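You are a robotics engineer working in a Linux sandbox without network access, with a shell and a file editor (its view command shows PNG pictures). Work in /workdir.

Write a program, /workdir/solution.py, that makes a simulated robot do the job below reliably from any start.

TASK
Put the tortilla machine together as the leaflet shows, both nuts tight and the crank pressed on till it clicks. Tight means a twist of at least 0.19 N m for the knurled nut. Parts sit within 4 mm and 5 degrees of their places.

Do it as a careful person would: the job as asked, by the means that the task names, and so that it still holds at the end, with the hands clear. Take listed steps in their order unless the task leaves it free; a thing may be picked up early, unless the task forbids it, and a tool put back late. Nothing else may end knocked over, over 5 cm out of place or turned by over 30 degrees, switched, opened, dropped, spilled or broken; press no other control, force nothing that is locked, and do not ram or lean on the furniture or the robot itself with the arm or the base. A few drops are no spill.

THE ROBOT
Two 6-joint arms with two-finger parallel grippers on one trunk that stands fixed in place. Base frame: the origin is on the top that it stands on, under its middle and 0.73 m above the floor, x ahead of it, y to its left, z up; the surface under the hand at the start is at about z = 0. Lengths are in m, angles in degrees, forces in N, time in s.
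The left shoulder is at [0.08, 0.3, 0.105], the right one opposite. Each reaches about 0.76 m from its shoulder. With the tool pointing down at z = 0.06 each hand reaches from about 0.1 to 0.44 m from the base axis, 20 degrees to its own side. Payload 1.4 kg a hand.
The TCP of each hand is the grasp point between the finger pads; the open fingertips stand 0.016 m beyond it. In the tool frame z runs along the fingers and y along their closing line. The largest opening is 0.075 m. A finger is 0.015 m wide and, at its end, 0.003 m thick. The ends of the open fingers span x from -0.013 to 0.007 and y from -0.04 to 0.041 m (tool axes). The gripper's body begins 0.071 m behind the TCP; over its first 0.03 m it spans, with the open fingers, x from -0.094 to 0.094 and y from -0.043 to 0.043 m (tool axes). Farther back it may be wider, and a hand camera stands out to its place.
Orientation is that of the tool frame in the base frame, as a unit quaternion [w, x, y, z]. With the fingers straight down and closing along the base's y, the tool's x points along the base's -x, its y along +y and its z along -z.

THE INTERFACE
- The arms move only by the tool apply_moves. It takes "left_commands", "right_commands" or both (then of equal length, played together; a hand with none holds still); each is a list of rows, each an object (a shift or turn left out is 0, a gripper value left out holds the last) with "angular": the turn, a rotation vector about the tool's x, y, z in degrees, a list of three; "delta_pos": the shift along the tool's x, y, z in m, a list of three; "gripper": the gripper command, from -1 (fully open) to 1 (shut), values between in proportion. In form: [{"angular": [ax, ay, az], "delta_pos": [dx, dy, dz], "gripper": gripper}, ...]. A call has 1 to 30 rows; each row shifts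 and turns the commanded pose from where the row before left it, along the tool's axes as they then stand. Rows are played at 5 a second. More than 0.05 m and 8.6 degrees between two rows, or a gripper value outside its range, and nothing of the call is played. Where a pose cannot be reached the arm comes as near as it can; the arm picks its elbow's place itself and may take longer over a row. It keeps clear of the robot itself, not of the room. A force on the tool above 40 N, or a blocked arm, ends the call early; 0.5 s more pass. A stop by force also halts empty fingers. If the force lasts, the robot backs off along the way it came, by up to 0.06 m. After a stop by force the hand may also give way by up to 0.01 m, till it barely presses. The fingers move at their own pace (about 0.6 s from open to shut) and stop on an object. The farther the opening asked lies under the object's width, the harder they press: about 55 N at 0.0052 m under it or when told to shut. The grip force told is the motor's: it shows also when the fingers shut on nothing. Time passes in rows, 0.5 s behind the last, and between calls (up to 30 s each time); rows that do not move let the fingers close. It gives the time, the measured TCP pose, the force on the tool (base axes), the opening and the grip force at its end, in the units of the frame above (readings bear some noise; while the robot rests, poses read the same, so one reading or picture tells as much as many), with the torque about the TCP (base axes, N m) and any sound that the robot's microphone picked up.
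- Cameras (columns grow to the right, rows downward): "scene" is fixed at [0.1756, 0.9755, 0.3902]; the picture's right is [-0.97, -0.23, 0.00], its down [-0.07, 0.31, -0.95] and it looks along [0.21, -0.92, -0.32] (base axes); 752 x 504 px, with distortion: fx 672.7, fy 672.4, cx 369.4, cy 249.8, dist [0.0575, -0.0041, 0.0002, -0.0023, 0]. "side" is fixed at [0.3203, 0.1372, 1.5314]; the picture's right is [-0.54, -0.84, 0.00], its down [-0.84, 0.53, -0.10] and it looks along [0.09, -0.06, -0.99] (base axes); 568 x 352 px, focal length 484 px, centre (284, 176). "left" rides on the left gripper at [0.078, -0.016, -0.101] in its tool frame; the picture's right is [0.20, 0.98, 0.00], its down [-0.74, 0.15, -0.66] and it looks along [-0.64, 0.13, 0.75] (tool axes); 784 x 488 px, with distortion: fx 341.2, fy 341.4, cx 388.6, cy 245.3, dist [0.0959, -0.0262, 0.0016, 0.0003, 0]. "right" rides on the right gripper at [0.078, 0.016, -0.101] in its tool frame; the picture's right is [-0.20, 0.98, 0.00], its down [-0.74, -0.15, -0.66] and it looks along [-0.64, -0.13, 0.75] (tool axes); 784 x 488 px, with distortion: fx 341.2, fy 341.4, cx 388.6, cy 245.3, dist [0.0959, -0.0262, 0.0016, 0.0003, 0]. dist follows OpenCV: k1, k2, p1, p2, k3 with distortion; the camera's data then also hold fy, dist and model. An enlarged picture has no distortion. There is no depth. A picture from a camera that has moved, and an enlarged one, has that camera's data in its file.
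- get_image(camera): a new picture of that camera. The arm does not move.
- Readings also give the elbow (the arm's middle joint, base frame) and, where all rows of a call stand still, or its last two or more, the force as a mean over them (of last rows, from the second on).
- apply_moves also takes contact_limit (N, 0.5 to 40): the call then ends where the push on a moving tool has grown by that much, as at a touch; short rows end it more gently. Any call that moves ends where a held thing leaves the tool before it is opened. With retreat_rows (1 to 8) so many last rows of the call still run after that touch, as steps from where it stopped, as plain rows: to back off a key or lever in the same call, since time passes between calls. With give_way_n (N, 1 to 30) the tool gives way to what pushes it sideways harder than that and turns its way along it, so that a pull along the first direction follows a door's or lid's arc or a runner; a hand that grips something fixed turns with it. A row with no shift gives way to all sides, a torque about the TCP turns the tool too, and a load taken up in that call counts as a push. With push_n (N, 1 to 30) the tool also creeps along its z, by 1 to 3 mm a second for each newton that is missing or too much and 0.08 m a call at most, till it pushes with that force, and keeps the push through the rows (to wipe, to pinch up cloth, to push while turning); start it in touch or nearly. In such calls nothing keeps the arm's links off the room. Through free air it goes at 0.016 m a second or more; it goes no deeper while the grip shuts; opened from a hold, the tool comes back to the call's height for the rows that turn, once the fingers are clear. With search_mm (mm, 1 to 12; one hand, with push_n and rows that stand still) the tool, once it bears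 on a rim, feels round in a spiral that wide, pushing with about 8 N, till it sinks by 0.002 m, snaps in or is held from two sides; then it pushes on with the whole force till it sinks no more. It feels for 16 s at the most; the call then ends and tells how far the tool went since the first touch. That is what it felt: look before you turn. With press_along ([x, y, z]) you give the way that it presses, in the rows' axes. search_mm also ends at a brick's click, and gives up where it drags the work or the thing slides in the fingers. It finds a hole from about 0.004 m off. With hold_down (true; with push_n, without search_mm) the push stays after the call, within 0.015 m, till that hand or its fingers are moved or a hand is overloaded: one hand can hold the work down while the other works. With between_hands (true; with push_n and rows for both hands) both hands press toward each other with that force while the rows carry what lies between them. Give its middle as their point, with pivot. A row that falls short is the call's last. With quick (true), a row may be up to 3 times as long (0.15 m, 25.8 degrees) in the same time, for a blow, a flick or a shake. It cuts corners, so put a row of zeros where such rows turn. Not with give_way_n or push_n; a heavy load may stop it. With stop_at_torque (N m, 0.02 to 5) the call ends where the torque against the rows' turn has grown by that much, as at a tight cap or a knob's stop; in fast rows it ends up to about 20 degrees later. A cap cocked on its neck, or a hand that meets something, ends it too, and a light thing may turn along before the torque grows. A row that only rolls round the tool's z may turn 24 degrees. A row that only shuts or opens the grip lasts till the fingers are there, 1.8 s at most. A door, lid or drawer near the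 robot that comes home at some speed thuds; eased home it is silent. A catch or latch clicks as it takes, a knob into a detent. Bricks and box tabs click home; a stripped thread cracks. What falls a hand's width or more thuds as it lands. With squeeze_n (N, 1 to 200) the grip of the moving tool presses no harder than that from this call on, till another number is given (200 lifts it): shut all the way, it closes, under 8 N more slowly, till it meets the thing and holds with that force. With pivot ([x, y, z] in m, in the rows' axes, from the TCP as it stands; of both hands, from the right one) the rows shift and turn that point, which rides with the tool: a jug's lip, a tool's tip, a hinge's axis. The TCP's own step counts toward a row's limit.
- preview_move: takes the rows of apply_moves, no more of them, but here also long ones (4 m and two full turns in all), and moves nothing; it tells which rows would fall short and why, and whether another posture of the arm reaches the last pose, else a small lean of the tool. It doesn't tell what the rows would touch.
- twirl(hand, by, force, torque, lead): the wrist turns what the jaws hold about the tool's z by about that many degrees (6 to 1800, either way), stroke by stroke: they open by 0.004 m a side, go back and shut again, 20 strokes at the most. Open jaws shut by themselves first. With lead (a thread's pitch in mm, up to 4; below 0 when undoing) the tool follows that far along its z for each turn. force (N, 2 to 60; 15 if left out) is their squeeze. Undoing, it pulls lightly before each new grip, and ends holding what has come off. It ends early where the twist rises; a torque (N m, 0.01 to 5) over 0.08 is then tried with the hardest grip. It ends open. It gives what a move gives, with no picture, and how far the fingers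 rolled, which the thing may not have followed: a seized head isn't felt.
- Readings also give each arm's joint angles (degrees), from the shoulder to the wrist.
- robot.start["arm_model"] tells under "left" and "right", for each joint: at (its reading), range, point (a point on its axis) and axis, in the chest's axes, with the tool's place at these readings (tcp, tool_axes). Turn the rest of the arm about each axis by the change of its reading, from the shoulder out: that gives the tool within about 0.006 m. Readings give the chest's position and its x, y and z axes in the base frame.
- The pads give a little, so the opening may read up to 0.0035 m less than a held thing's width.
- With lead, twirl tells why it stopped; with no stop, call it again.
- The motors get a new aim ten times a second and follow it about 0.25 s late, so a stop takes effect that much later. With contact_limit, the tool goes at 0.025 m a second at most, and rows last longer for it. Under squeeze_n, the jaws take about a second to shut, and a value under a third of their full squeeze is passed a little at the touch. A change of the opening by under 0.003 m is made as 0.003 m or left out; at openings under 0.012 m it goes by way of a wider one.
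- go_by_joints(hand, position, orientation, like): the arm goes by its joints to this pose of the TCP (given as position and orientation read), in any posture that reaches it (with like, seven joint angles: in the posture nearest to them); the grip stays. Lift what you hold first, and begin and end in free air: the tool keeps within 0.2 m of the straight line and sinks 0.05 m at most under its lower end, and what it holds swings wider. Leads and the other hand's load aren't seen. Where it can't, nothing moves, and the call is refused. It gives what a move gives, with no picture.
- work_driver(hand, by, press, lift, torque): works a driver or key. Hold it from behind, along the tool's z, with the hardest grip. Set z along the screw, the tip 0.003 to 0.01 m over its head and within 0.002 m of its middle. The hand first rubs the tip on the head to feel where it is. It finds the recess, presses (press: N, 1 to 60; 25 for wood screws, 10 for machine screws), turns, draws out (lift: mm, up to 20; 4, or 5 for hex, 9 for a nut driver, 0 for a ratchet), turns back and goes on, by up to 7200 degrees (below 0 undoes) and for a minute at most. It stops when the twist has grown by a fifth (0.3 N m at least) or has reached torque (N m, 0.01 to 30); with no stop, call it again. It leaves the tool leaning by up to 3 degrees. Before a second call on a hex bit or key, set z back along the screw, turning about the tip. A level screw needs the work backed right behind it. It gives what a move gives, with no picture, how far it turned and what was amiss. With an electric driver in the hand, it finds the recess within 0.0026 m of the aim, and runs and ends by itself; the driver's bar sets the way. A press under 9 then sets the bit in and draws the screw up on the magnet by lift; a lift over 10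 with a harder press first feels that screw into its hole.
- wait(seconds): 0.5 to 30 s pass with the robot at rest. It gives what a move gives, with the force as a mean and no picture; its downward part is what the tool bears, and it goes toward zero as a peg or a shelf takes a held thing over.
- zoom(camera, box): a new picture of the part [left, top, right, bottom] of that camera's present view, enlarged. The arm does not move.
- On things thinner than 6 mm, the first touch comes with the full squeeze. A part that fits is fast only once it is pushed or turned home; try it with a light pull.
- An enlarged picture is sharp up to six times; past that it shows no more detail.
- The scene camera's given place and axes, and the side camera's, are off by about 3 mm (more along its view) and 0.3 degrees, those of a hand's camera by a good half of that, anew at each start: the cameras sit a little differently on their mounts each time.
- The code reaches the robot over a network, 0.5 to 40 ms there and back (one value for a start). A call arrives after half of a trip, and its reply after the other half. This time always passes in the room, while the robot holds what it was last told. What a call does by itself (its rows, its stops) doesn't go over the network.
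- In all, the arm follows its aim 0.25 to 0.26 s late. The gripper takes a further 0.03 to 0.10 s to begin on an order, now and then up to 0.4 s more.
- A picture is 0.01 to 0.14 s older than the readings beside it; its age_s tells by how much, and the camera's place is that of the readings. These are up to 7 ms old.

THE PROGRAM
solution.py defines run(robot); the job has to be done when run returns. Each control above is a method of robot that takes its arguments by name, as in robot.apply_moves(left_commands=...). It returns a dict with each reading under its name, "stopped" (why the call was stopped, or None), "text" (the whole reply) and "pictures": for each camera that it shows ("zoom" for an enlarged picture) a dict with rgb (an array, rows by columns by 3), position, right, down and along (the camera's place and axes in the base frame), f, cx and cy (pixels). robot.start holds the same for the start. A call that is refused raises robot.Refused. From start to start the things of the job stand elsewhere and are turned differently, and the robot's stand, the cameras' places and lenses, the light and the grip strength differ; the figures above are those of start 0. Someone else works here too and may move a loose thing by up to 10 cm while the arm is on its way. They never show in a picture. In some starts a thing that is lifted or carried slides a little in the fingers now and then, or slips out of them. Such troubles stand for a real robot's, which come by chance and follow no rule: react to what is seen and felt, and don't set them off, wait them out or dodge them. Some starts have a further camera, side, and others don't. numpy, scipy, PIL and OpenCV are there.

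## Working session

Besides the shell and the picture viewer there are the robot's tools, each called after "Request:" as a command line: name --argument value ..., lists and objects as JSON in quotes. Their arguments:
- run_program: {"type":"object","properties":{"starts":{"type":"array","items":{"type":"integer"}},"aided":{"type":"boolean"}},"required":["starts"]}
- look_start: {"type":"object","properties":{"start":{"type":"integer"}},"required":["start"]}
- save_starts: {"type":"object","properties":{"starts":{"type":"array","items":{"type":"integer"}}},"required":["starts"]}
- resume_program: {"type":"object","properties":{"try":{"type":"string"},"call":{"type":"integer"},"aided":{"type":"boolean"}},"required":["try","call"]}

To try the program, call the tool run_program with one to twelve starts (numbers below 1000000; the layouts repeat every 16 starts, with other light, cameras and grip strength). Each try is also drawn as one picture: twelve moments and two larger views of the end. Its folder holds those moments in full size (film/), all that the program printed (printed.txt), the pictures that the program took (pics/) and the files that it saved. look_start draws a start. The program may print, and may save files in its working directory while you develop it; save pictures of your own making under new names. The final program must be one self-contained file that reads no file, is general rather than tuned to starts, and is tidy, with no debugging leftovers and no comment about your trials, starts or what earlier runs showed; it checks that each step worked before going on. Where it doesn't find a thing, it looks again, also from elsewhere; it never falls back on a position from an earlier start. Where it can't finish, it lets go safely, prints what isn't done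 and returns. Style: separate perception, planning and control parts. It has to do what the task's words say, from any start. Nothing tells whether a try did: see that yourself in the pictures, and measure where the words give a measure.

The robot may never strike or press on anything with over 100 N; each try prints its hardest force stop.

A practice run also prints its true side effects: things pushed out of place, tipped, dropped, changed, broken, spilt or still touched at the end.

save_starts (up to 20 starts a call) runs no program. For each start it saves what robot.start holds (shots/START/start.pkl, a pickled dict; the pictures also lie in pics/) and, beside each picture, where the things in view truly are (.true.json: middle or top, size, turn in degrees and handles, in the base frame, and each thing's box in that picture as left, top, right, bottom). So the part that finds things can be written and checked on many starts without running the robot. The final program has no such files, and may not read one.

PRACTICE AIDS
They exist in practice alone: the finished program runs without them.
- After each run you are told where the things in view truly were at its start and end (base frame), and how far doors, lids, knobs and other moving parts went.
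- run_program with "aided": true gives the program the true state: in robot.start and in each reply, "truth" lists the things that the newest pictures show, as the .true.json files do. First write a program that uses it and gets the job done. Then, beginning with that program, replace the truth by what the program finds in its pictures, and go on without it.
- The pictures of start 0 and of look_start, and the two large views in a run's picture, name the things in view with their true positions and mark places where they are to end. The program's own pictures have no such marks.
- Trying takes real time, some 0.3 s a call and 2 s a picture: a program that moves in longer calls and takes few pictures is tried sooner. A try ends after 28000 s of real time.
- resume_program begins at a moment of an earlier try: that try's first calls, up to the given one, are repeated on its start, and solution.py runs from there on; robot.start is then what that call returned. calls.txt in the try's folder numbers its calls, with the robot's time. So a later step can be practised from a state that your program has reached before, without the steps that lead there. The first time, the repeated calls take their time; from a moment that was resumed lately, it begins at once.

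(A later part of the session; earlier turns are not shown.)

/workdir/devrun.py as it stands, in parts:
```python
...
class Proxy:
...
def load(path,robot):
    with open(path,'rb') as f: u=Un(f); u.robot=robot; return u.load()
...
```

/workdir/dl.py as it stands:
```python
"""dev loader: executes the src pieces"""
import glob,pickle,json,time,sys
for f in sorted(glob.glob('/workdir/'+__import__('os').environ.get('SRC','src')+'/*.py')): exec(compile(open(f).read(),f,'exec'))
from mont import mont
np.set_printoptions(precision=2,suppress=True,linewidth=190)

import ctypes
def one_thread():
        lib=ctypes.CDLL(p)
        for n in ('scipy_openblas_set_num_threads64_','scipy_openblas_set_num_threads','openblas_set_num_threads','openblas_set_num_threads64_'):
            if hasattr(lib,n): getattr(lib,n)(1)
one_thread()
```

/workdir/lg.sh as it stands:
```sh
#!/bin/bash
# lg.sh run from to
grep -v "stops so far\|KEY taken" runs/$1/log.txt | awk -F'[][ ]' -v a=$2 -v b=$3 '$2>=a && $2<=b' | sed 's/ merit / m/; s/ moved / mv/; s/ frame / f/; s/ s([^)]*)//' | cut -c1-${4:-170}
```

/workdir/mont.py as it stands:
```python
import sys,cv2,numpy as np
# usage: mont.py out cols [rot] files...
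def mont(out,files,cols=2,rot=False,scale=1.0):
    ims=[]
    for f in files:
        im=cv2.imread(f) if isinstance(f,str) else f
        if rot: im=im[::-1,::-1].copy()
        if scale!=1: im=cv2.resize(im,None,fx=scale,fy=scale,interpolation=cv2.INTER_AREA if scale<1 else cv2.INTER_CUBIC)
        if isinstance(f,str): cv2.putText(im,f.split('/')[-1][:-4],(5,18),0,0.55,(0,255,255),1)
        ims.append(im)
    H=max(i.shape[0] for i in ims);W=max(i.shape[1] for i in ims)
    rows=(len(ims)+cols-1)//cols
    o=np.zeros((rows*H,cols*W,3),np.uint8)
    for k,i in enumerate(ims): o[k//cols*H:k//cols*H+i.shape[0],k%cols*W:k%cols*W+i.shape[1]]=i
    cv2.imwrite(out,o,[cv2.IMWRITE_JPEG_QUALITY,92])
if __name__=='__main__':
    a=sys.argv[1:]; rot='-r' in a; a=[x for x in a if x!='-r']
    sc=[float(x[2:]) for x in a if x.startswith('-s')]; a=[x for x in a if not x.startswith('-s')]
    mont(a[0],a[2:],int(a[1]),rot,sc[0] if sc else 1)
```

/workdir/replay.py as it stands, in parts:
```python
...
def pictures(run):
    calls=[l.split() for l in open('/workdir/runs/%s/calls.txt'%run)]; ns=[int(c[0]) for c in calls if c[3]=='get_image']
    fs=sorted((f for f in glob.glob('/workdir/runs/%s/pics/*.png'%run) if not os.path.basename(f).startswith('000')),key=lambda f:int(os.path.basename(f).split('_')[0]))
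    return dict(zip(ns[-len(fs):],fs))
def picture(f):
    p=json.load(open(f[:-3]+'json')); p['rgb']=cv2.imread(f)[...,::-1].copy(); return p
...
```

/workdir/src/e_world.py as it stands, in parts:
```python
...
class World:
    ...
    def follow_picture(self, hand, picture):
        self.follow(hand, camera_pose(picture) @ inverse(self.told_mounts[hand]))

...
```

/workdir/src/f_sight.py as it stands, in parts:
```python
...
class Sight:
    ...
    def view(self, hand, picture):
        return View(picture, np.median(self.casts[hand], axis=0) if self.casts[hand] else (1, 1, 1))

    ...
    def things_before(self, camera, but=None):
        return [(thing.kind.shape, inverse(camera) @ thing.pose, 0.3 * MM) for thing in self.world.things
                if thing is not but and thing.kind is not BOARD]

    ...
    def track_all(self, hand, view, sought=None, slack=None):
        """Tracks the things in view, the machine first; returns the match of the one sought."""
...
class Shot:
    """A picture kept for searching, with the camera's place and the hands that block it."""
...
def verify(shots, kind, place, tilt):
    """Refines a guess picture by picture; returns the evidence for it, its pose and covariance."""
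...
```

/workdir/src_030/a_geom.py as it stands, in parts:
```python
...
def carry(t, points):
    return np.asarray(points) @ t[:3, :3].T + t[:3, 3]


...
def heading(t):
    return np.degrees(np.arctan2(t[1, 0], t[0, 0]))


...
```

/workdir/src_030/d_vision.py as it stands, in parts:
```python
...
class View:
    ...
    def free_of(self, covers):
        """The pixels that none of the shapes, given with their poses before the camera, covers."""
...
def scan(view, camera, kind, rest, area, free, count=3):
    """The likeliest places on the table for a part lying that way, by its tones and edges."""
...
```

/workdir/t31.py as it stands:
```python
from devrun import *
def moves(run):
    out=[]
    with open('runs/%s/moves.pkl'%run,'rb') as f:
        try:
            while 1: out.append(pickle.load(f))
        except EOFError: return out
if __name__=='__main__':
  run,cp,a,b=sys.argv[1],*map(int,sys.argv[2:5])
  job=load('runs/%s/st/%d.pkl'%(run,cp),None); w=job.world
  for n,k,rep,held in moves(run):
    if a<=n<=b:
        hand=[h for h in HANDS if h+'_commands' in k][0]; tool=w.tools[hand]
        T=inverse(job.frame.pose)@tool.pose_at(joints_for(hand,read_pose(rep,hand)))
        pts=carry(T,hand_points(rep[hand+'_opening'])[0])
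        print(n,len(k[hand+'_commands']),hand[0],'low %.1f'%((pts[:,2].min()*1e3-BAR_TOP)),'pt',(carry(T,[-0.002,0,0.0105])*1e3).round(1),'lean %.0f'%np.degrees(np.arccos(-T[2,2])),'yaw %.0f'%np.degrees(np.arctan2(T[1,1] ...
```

```bash
cd /workdir; cat > sh.sh <<'E'
#!/bin/bash
./lg.sh $1 ${2:-38} ${3:-9999} 200 | grep -v "look [lr].* m0.[6-9]\|checkpoint\|fingers\|lookout\|FAILED\|survey\|SOUND" | sed 's/ [0-9]*s\]/]/; s/ mv([^)]*)//; s/bearing bar/bar/g; s/ fram 0.*//; s/gear guard/guard/g' | uniq | cut -c1-${4:-130}
E
chmod +x sh.sh; ./sh.sh 032_start1603 60 420
```

```text
[62]  look r bar m0.53  at (10.1 -128.9 233.0|-3.1 -65.2 -160.1)
[63] CHAOS drop bar (239.9 274.7 27.3|46.3 -80.0 -97.1)
[66] search [241. 278.  30.] ['bar']
[83] sweep ['bar']
[104] swept; missing []
[104] searched; missing []
[107] approach: no grasp
[107] look again bar
[109]  look l bar m0.56  at (226.6 109.7 -1.5|31.2 -46.5 -87.1)
[112] approach: no grasp
[112] PRINT bar: the bar cannot be gripped where it seems to lie
[112]    TRUE [('bar', [234, 276, 8], 146.0, 78), ('bar', [447, 251, 22], -89.0, 0)]
[112] search [555. 194.  -1.] ['bar']
[127] sweep ['bar']
[148] swept; missing []
[148] searched; missing []
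[148] approach: no grasp
[148] look again bar
[151]  look l bar m0.00 NOT TAKEN at (8.4 -293.3 8.1|91.2 1.4 3.1)
[154] approach: no grasp
[154] PRINT bar: the bar cannot be gripped where it seems to lie
[154]    TRUE [('bar', [234, 276, 8], 146.0, 78), ('bar', [447, 251, 22], -89.0, 0)]
[154] search [ 331. -205.   10.] ['bar']
[168] sweep ['bar']
[190] swept; missing []
[190] searched; missing []
[193]  look l bar m0.04 NOT TAKEN at (164.0 208.4 12.6|6.3 11.2 85.3) -
[193] PRINT bar: the bar is not where it was
[193]    TRUE [('bar', [234, 276, 8], 146.0, 78), ('bar', [447, 251, 22], -89.0, 0)]
[193] search [492. 289.  12.] ['bar']
[207] searched; missing []
[210]  look l bar m0.30 NOT TAKEN at (220.0 114.8 1.5|-37.3 -30.0 83.4)
[210] PRINT bar: the bar is not where it was
[210]    TRUE [('bar', [234, 276, 8], 146.0, 78), ('bar', [447, 251, 22], -89.0, 0)]
[210] approach: no grasp
[214] approach chaos left c7.2 rel0.0 w18.0 (-3.3 0.0 29.8|0.0 170.0 0.0) MEETING (259.1 58.5 262.5|-49.0 -36.0 14.4)
[225] approach chaos right c5.0 rel0.0 w9.9 (23.5 -10.1 2.1|-39.0 -39.0 -83.7) 
[236] CHAOS drop bar (231.8 283.9 48.1|-0.7 179.1 1.8)
[239] search [547. 191.   1.] ['bar', 'bar']
[255] sweep ['bar', 'bar']
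[276] swept; missing ['bar']
[276] searched; missing ['bar']
[276] approach: no grasp
[276] look again bar
[279]  look l bar m0.57  at (226.1 110.1 -0.3|33.1 -46.0 -86.4)
[282] approach: no grasp
[282] PRINT bar: the bar cannot be gripped where it seems to lie
[282]    TRUE [('bar', [233, 277, 9], 146.0, 90), ('bar', [226, 280, 32], -82.0, 180)]
[282] search [552. 191.  -0.] ['bar', 'bar']
[298] sweep ['bar', 'bar']
[319] swept; missing ['bar', 'bar']
[319] searched; missing ['bar', 'bar']
[319] PRINT bar: no bar is to be seen
[319]    TRUE [('bar', [233, 277, 9], 146.0, 90), ('bar', [226, 280, 32], -82.0, 180)]
[319] search [552. 191.  -0.] ['bar', 'bar']
[335] sweep ['bar', 'bar']
[356] swept; missing []
[356] searched; missing []
[359]  look l bar m0.32 NOT TAKEN at (216.6 112.0 8.8|33.7 -49.3 -86.8)
[359] PRINT bar: the bar is not where it was
[359]    TRUE [('bar', [233, 277, 9], 146.0, 90), ('bar', [226, 280, 32], -82.0, 180)]
[359] approach: no grasp
[359] look again bar
[361]  look l bar m0.06 NOT TAKEN at (11.1 -291.6 12.4|96.2 2.5 2.6)
[364] approach: no grasp
[364] PRINT bar: the bar cannot be gripped where it seems to lie
[364]    TRUE [('bar', [233, 277, 9], 146.0, 90), ('bar', [226, 280, 32], -82.0, 180)]
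[364] approach: no grasp
[369] approach chaos left c6.9 rel0.0 w24.8 (-1.9 0.6 20.5|28.2 177.8 -0.0) MEETING (256.8 68.2 267.9|-74.3 -29.2 23.2)
[380] approach chaos right c3.3 rel0.0 w24.8 (0.0 -9.9 1.3|-31.3 -31.3 -86.0) 
[389]  look r nut m0.48  at (-70.2 -16.6 266.7|-73.6 -30.3 24.0)
[390] CHAOS drop nut (257.0 237.4 26.4|-89.6 -155.7 0.2)
[393] search [ 327. -210.   16.] ['bar', 'bar', 'nut']
[407] sweep ['bar', 'bar', 'nut']
```

```bash
cd /workdir && python crop.py 032_start1603 $(grep get_image runs/032_start1603/calls.txt | awk '$1>66 && $1<=83{printf $1":200,200,600,488 "}' | cut -d' ' -f1-6); ./sh.sh 032_start4809 38 575 | grep -v "^\[[0-9]*\] \(approach: no\|sweep\|swept\|searched\|look again\)" | cut -c1-120
```

```text
[42] approach chaos left c6.7 rel0.0 w18.0 (-0.7 0.0 30.5|177.3 0.0 31.3) MEETING (317.9 -33.0 219.6|-86.4 25.4 51.0)
[54] approach chaos right c3.6 rel0.0 w11.3 (-32.4 0.0 0.5|61.6 0.0 169.1) 
[63] CHAOS drop bar (196.2 317.0 41.3|-127.0 -127.3 0.5)
[66] search [197. 318.  42.] ['bar']
[106]  look l bar m0.15 NOT TAKEN at (193.1 130.8 -0.9|1.7 1.4 89.1)
[106] PRINT bar: the bar is not where it was
[106]    TRUE [('bar', [211, 315, 14], -178.0, 180), ('bar', [440, 188, 22], -90.0, 0)]
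[106] search [513. 166.  -1.] ['bar']
[144]  look l bar m0.55  at (216.5 94.2 0.6|32.7 -41.4 -87.1)
[148]  look r bar m0.46  at (217.1 94.0 -0.0|33.0 -41.0 -86.9)
[148] PRINT bar: the bar cannot be gripped where it seems to lie
[148]    TRUE [('bar', [211, 315, 14], -178.0, 180), ('bar', [440, 188, 22], -90.0, 0)]
[148] search [536. 131.  -1.] ['bar']
[183] PRINT bar: no bar is to be seen
[183]    TRUE [('bar', [211, 315, 14], -178.0, 180), ('bar', [440, 188, 22], -90.0, 0)]
[183] search [536. 131.  -1.] ['bar']
[219] PRINT bar: no bar is to be seen
[219]    TRUE [('bar', [211, 315, 14], -178.0, 180), ('bar', [440, 188, 22], -90.0, 0)]
[224] approach chaos left c3.2 rel0.0 w18.0 (-4.4 0.0 29.2|0.0 160.0 0.0) MEETING (294.8 -30.9 232.9|-48.5 23.5 24.7)
[236] approach chaos right c1.8 rel0.0 w7.8 (-49.3 -6.8 22.8|37.9 104.1 104.1) 
[245] CHAOS drop bar (376.6 188.1 26.0|-79.4 0.1 0.9)
[248] search [378. 191.  28.] ['bar', 'bar']
[288]  look l bar m0.39 NOT TAKEN at (61.2 150.6 13.2|-0.6 113.4 139.6)
[296] approach bar left c4.2 rel0.0 w7.8 (-39.0 10.5 22.8|90.0 -0.0 -0.0) MEETING (225.5 -49.3 227.7|40.1 14.2 -4.0)
[309] approach bar right c2.0 rel0.0 w18.0 (-5.5 0.0 28.3|0.0 150.0 0.0) 
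[328]  lower 22.5->-1.0: 0.2 [2. 3. 1.]
[333] DONE bar (0.0 67.9 86.0|-1.9 -0.4 0.3)
[333]    TRUE [('bar', [211, 315, 14], -178.0, 180), ('bar', [324, 102, 100], 90.0, 0)]
[338] approach chaos left c7.2 rel0.0 w24.8 (-0.4 2.0 20.5|113.3 139.9 -0.0) MEETING (238.5 -26.8 241.9|-80.0 26.7 67.0)
[350] approach chaos right c3.6 rel0.0 w24.8 (-9.4 -3.1 1.3|-55.7 -8.8 -153.0) 
[359] CHAOS drop nut (440.0 198.8 32.0|-127.2 -127.0 -0.0)
[362] search [439. 200.  32.] ['bar', 'nut']
[410] approach nut left c8.0 rel0.0 w24.8 (0.0 0.3 -3.1|7.9 7.9 -89.8) MEETING (218.3 -8.9 270.5|85.9 24.8 -4.6)
[422] approach nut right c3.4 rel0.0 w24.8 (-6.6 2.2 18.1|23.5 148.4 -6.3) 
[442]  lower 7.0->-1.0: -0.2 [1. 2. 1.]
[447] DONE nut (0.3 -67.8 118.8|0.2 -0.2 29.9)
[447]    TRUE [('nut', [325, -35, 126], 44.0, 0), ('nut', [289, 200, 16], -90.0, 0)]
[452] approach chaos left c7.1 rel0.0 w24.8 (-0.8 -1.8 20.5|-98.0 151.0 0.0) MEETING (308.5 29.2 273.9|-44.8 -75.3 -53.3
[463] approach chaos right c3.0 rel0.0 w24.8 (7.9 -2.6 3.2|-6.3 -39.7 -17.3) 
[471]  look r nut m0.58  at (-14.8 -4.9 272.2|-44.0 -76.5 -55.0)
[472] KEY right hand out of reach, approached as far as the arm can row 22 (row 22: the arm would meet the robot's body;
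[472] CHAOS drop nut (234.2 235.9 36.2|-2.3 -176.2 -3.2)
[475] search [235. 239.  38.] ['nut']
[493] approach nut left c5.9 rel0.0 w24.8 (1.9 -4.4 -2.3|-29.7 19.3 111.0) MEETING (251.5 29.3 260.7|87.9 -67.4 113.8)
[504] approach nut right c3.9 rel0.0 w24.8 (6.6 2.2 18.1|167.4 26.5 -44.9) 
[512] STOP apply_moves stopped in row 11 (left hand): the force on the tool passed its limit at 42 N (the readings are f
[512] KEY stopped in row 11 (left hand) the force on the tool passed its limit at 42 N (the readings are from after the 
[512] PRINT nut: the left hand was stopped (stopped in row 11 (left hand): the force on the tool passed its limit at 42 
[512]    TRUE [('nut', [325, -35, 126], 44.0, 0), ('nut', [261, 19, 261], -153.0, 84)]
[514] STOP apply_moves stopped in row 12 (left hand): the force on the tool passed its limit at 42 N (the readings are f
[514] KEY stopped in row 12 (left hand) the force on the tool passed its limit at 42 N (the readings are from after the 
[514] PRINT nut: the left hand was stopped (stopped in row 12 (left hand): the force on the tool passed its limit at 42 
[514]    TRUE [('nut', [325, -35, 126], 44.0, 0), ('nut', [261, 19, 261], -153.0, 84)]
[516] STOP apply_moves stopped in row 10 (left hand): the force on the tool passed its limit at 42 N (the readings are f
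[516] KEY heard thud
[516] KEY stopped in row 10 (left hand) the force on the tool passed its limit at 42 N (the readings are from after the 
[516] PRINT nut: the left hand was stopped (stopped in row 10 (left hand): the force on the tool passed its limit at 42 
[516]    TRUE [('nut', [325, -35, 126], 44.0, 0), ('nut', [261, 19, 261], -153.0, 84)]
[517] search [294. 117. 280.] ['nut']
[535] approach nut left c10.2 rel0.0 w24.8 (-2.0 -0.2 -3.0|-0.0 -0.0 -174.0) MEETING (267.3 -11.3 276.0|97.4 2.2 29.2)
[547] approach nut right c2.4 rel0.0 w24.8 (0.0 9.3 15.2|97.5 97.5 -45.5) 
[567]  lower 7.0->-1.0: -0.6 [-0. -0.  1.]
[572] DONE nut (0.4 68.2 118.7|-0.1 0.3 104.9)
[572]    TRUE [('nut', [325, -35, 126], 44.0, 0), ('nut', [325, 101, 126], -92.0, 0)]
```

View /workdir/v/a.jpg

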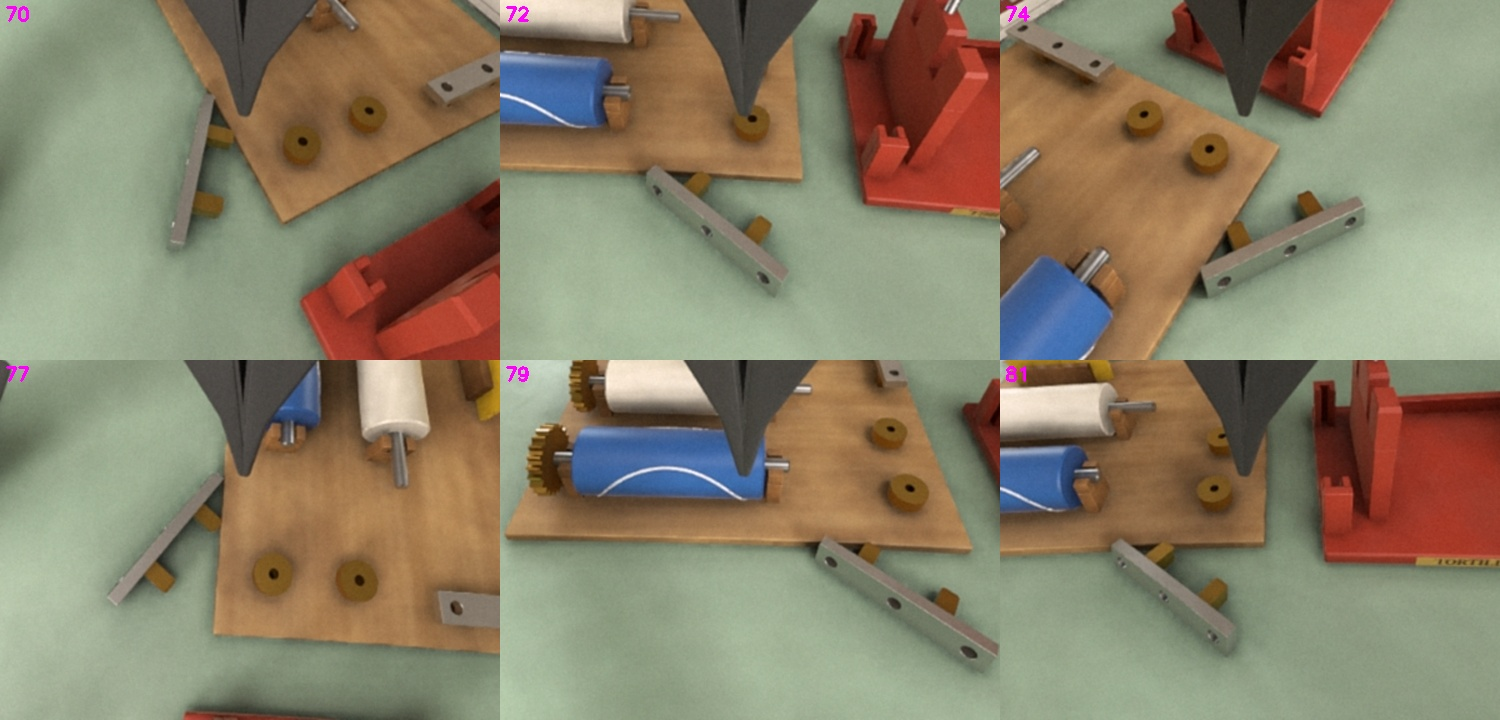

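```bash
cd /workdir && cat > t61.py <<'E'
"""offline: why a toppled part is not found. run cp_after first last kind x y z"""
from replay import *
import dl
def setup(run,cp,a,b):
    class R: start=None; Refused=Exception
    job=load('runs/%s/st/%d.pkl'%(run,cp),Proxy(R)); w=job.world; s=job.sight; shots=[]
    for n,f in sorted(pictures(run).items()):
        if a<n<=b:
            hand='left' if 'left' in f else 'right'; p=picture(f); w.follow_picture(hand,p); w.tools[hand].opening=0.; view=s.view(hand,p); s.track_all(hand,view); shots.append(Shot(s,hand,view))
    return job,w,s,shots
if __name__=='__main__':
    run,cp,a,b=sys.argv[1],*map(int,sys.argv[2:5]); kind=getattr(dl,sys.argv[5]); c=np.array(list(map(float,sys.argv[6:9])))*1e-3
    job,w,s,shots=setup(run,cp,a,b)
    f=lambda T:'%s t%.0f h%.0f'%((carry(T,kind.shape.centre)*1e3).round().astype(int),np.degrees(np.arccos(T[2,2])),heading(T))
    area=[np.clip([x-.16,x+.16],*e) for x,e in zip(c,TABLE)]; G=[]
    for shot in shots:
        shot.covers=shot.hands+s.things_before(shot.camera); free=shot.view.free_of([cv[:2] for cv in shot.covers])
        for r,rest in enumerate(kind.rests):
            g=scan(shot.view,shot.camera,kind,rest,area,free); G+=g; print(r,['%.2f %s'%(sc,f(p)) for sc,p in g])
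    _m=dl.match
    def m(*a,**k):
        o=_m(*a,**k); print('     m%.2f sup%.2f tint%.2f clut%.2f len%.0f'%(o.merit,o.support,o.tint,o.clutter,o.length),end=''); return o
    dl.match=m
    for sc,p in sorted([g for g in G if np.linalg.norm(carry(g[1],kind.shape.centre)-c)<0.015],key=first,reverse=True)[:3]:
        o=verify(shots,kind,p,5); print('\n',f(p),'->',f(o[1]),'ev %.2f'%o[0])
E
ls runs/032_start1603/st runs/032_start4809/st | tr '\n' ' '; python t61.py 032_start1603 66 66 74 BAR 234 276 8; python t61.py 032_start4809 66 66 74 BAR 211 315 14
```

```text
runs/032_start1603/st: 210.pkl 239.pkl 364.pkl 38.pkl 393.pkl 579.pkl 66.pkl  runs/032_start4809/st: 219.pkl 248.pkl 333.pkl 362.pkl 38.pkl 447.pkl 475.pkl 572.pkl 66.pkl 0 ['0.33 [ 96 326  17] t0 h90', '0.32 [ 96 310  17] t0 h90', '0.27 [ 96 286  17] t0 h90']
1 ['0.15 [ 84 338  12] t80 h90', '0.13 [ 80 367  12] t80 h105', '0.13 [ 84 282  12] t80 h90']
2 []
0 ['0.26 [221 286  17] t0 h53', '0.17 [217 270  17] t0 h60', '0.14 [246 290  17] t0 h75']
1 ['0.25 [242 274  12] t80 h-120', '0.16 [262 302  12] t80 h-128', '0.13 [270 326  12] t80 h-75']
2 ['0.15 [270 310  17] t180 h45']
0 ['0.21 [ 96 274  17] t0 h90', '0.19 [225 290  17] t0 h53', '0.14 [100 257  17] t0 h82']
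1 ['0.20 [238 282  12] t80 h-128', '0.15 [258 294  12] t80 h-128', '0.15 [258 274  12] t80 h82']
2 ['0.21 [242 278  17] t180 h53']
     m0.00 sup0.00 tint0.00 clut0.00 len0     m0.00 sup0.00 tint0.00 clut0.00 len0     m0.32 sup0.80 tint0.24 clut0.00 len684
 [242 274  12] t80 h-120 -> [242 274  12] t80 h-120 ev -0.13
     m0.00 sup0.00 tint0.00 clut0.00 len0     m0.00 sup0.00 tint0.00 clut0.00 len0     m0.06 sup0.47 tint0.00 clut0.00 len792
 [242 278  17] t180 h53 -> [242 278  17] t180 h53 ev -0.39
     m0.00 sup0.00 tint0.00 clut0.00 len0     m0.00 sup0.00 tint0.00 clut0.00 len0     m0.30 sup0.79 tint0.22 clut0.00 len711
 [238 282  12] t80 h-128 -> [238 282  12] t80 h-128 ev -0.15
0 ['0.30 [ 84 337  17] t0 h90', '0.13 [ 84 321  17] t0 h90', '0.12 [ 84 353  17] t0 h90']
1 []
2 []
0 ['0.44 [197 317  17] t0 h90', '0.36 [201 300  17] t0 h90', '0.14 [197 345  17] t0 h98']
1 ['0.22 [209 317  12] t80 h-90', '0.20 [213 317  12] t80 h105', '0.14 [209 317  12] t80 h82']
2 ['0.29 [201 317  17] t180 h90']
0 ['0.18 [ 84 341  17] t0 h90', '0.15 [ 84 357  17] t0 h90']
1 []
2 ['0.13 [201 309  17] t180 h90']
     m0.00 sup0.00 tint0.00 clut0.00 len0     m0.78 sup0.78 tint0.78 clut0.00 len240     m0.68 sup0.68 tint0.97 clut0.00 len186
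 [197 317  17] t0 h90 -> [204 315   0] t10 h93 ev 0.39
     m0.00 sup0.00 tint0.00 clut0.00 len0     m0.64 sup0.72 tint0.65 clut0.00 len369     m0.54 sup0.65 tint0.60 clut0.00 len183
 [201 317  17] t180 h90 -> [204 316  14] t178 h93 ev 0.24
     m0.00 sup0.00 tint0.00 clut0.00 len0     m0.49 sup0.63 tint0.57 clut0.00 len309     m0.31 sup0.38 tint0.60 clut0.00 len135
 [209 317  12] t80 h-90 -> [209 317   6] t101 h-87 ev -0.01
```

```bash
cd /workdir && ls && wc -l src/*.py && cat sh.sh
```

```text
__pycache__
arms.pkl
build.py
chaos.py
crop.py
devrun.py
devtools.py
dl.py
dv.py
e1.py
e2.py
e3.py
e4.py
e5.py
e6.py
e7.py
ev.sh
kin0.py
lg.sh
lib0.py
m_frame.py
m_grip.py
m_p1.py
m_p2.py
m_p3.py
m_roll.py
meas.py
mont.py
o1.txt
o2.txt
ovs.py
p1.py
p10.py
p11.py
p12.py
p13.py
p2.py
p3.py
p4.py
p5.py
p6.py
p7.py
p8.py
p9.py
pics
replay.py
runs
sh.sh
sheet.py
shots
sol_020.py
sol_023.py
sol_built_027.py
sol_built_030.py
sol_full.py
sol_mix.py
solution.py
src
src_025
src_030
start0
sub.py
t1.py
t10.py
t11.py
t12.py
t13.py
t14.py
t15.py
t16.py
t17.py
t18.py
t19.py
t2.py
t20.py
t21.py
t22.py
t23.py
t24.py
t25.py
t26.py
t27.py
t28.py
t29.py
t3.py
t30.py
t31.py
t32.py
t33.py
t34.py
t35.py
t36.py
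t37.py
t38.py
t39.py
t4.py
t40.py
t41.py
t42.py
t43.py
t44.py
t45.py
t46.py
t47.py
t48.py
t49.py
t5.py
t50.py
t51.py
t52.py
t53.py
t54.py
t55.py
t56.py
t57.py
t58.py
t59.py
t6.py
t60.py
t61.py
t7.py
t8.py
t9.py
tab.py
truth.py
v
   230 src/a_geom.py
   168 src/b_models.py
    96 src/c_kin.py
   300 src/d_vision.py
   177 src/e_world.py
   310 src/f_sight.py
   577 src/g_plan.py
   130 src/h_control.py
   640 src/i_job.py
  2628 total
#!/bin/bash
./lg.sh $1 ${2:-38} ${3:-9999} 200 | grep -v "look [lr].* m0.[6-9]\|checkpoint\|fingers\|lookout\|FAILED\|survey\|SOUND" | sed 's/ [0-9]*s\]/]/; s/ mv([^)]*)//; s/bearing bar/bar/g; s/ fram 0.*//; s/gear guard/guard/g' | uniq | cut -c1-${4:-130}
```

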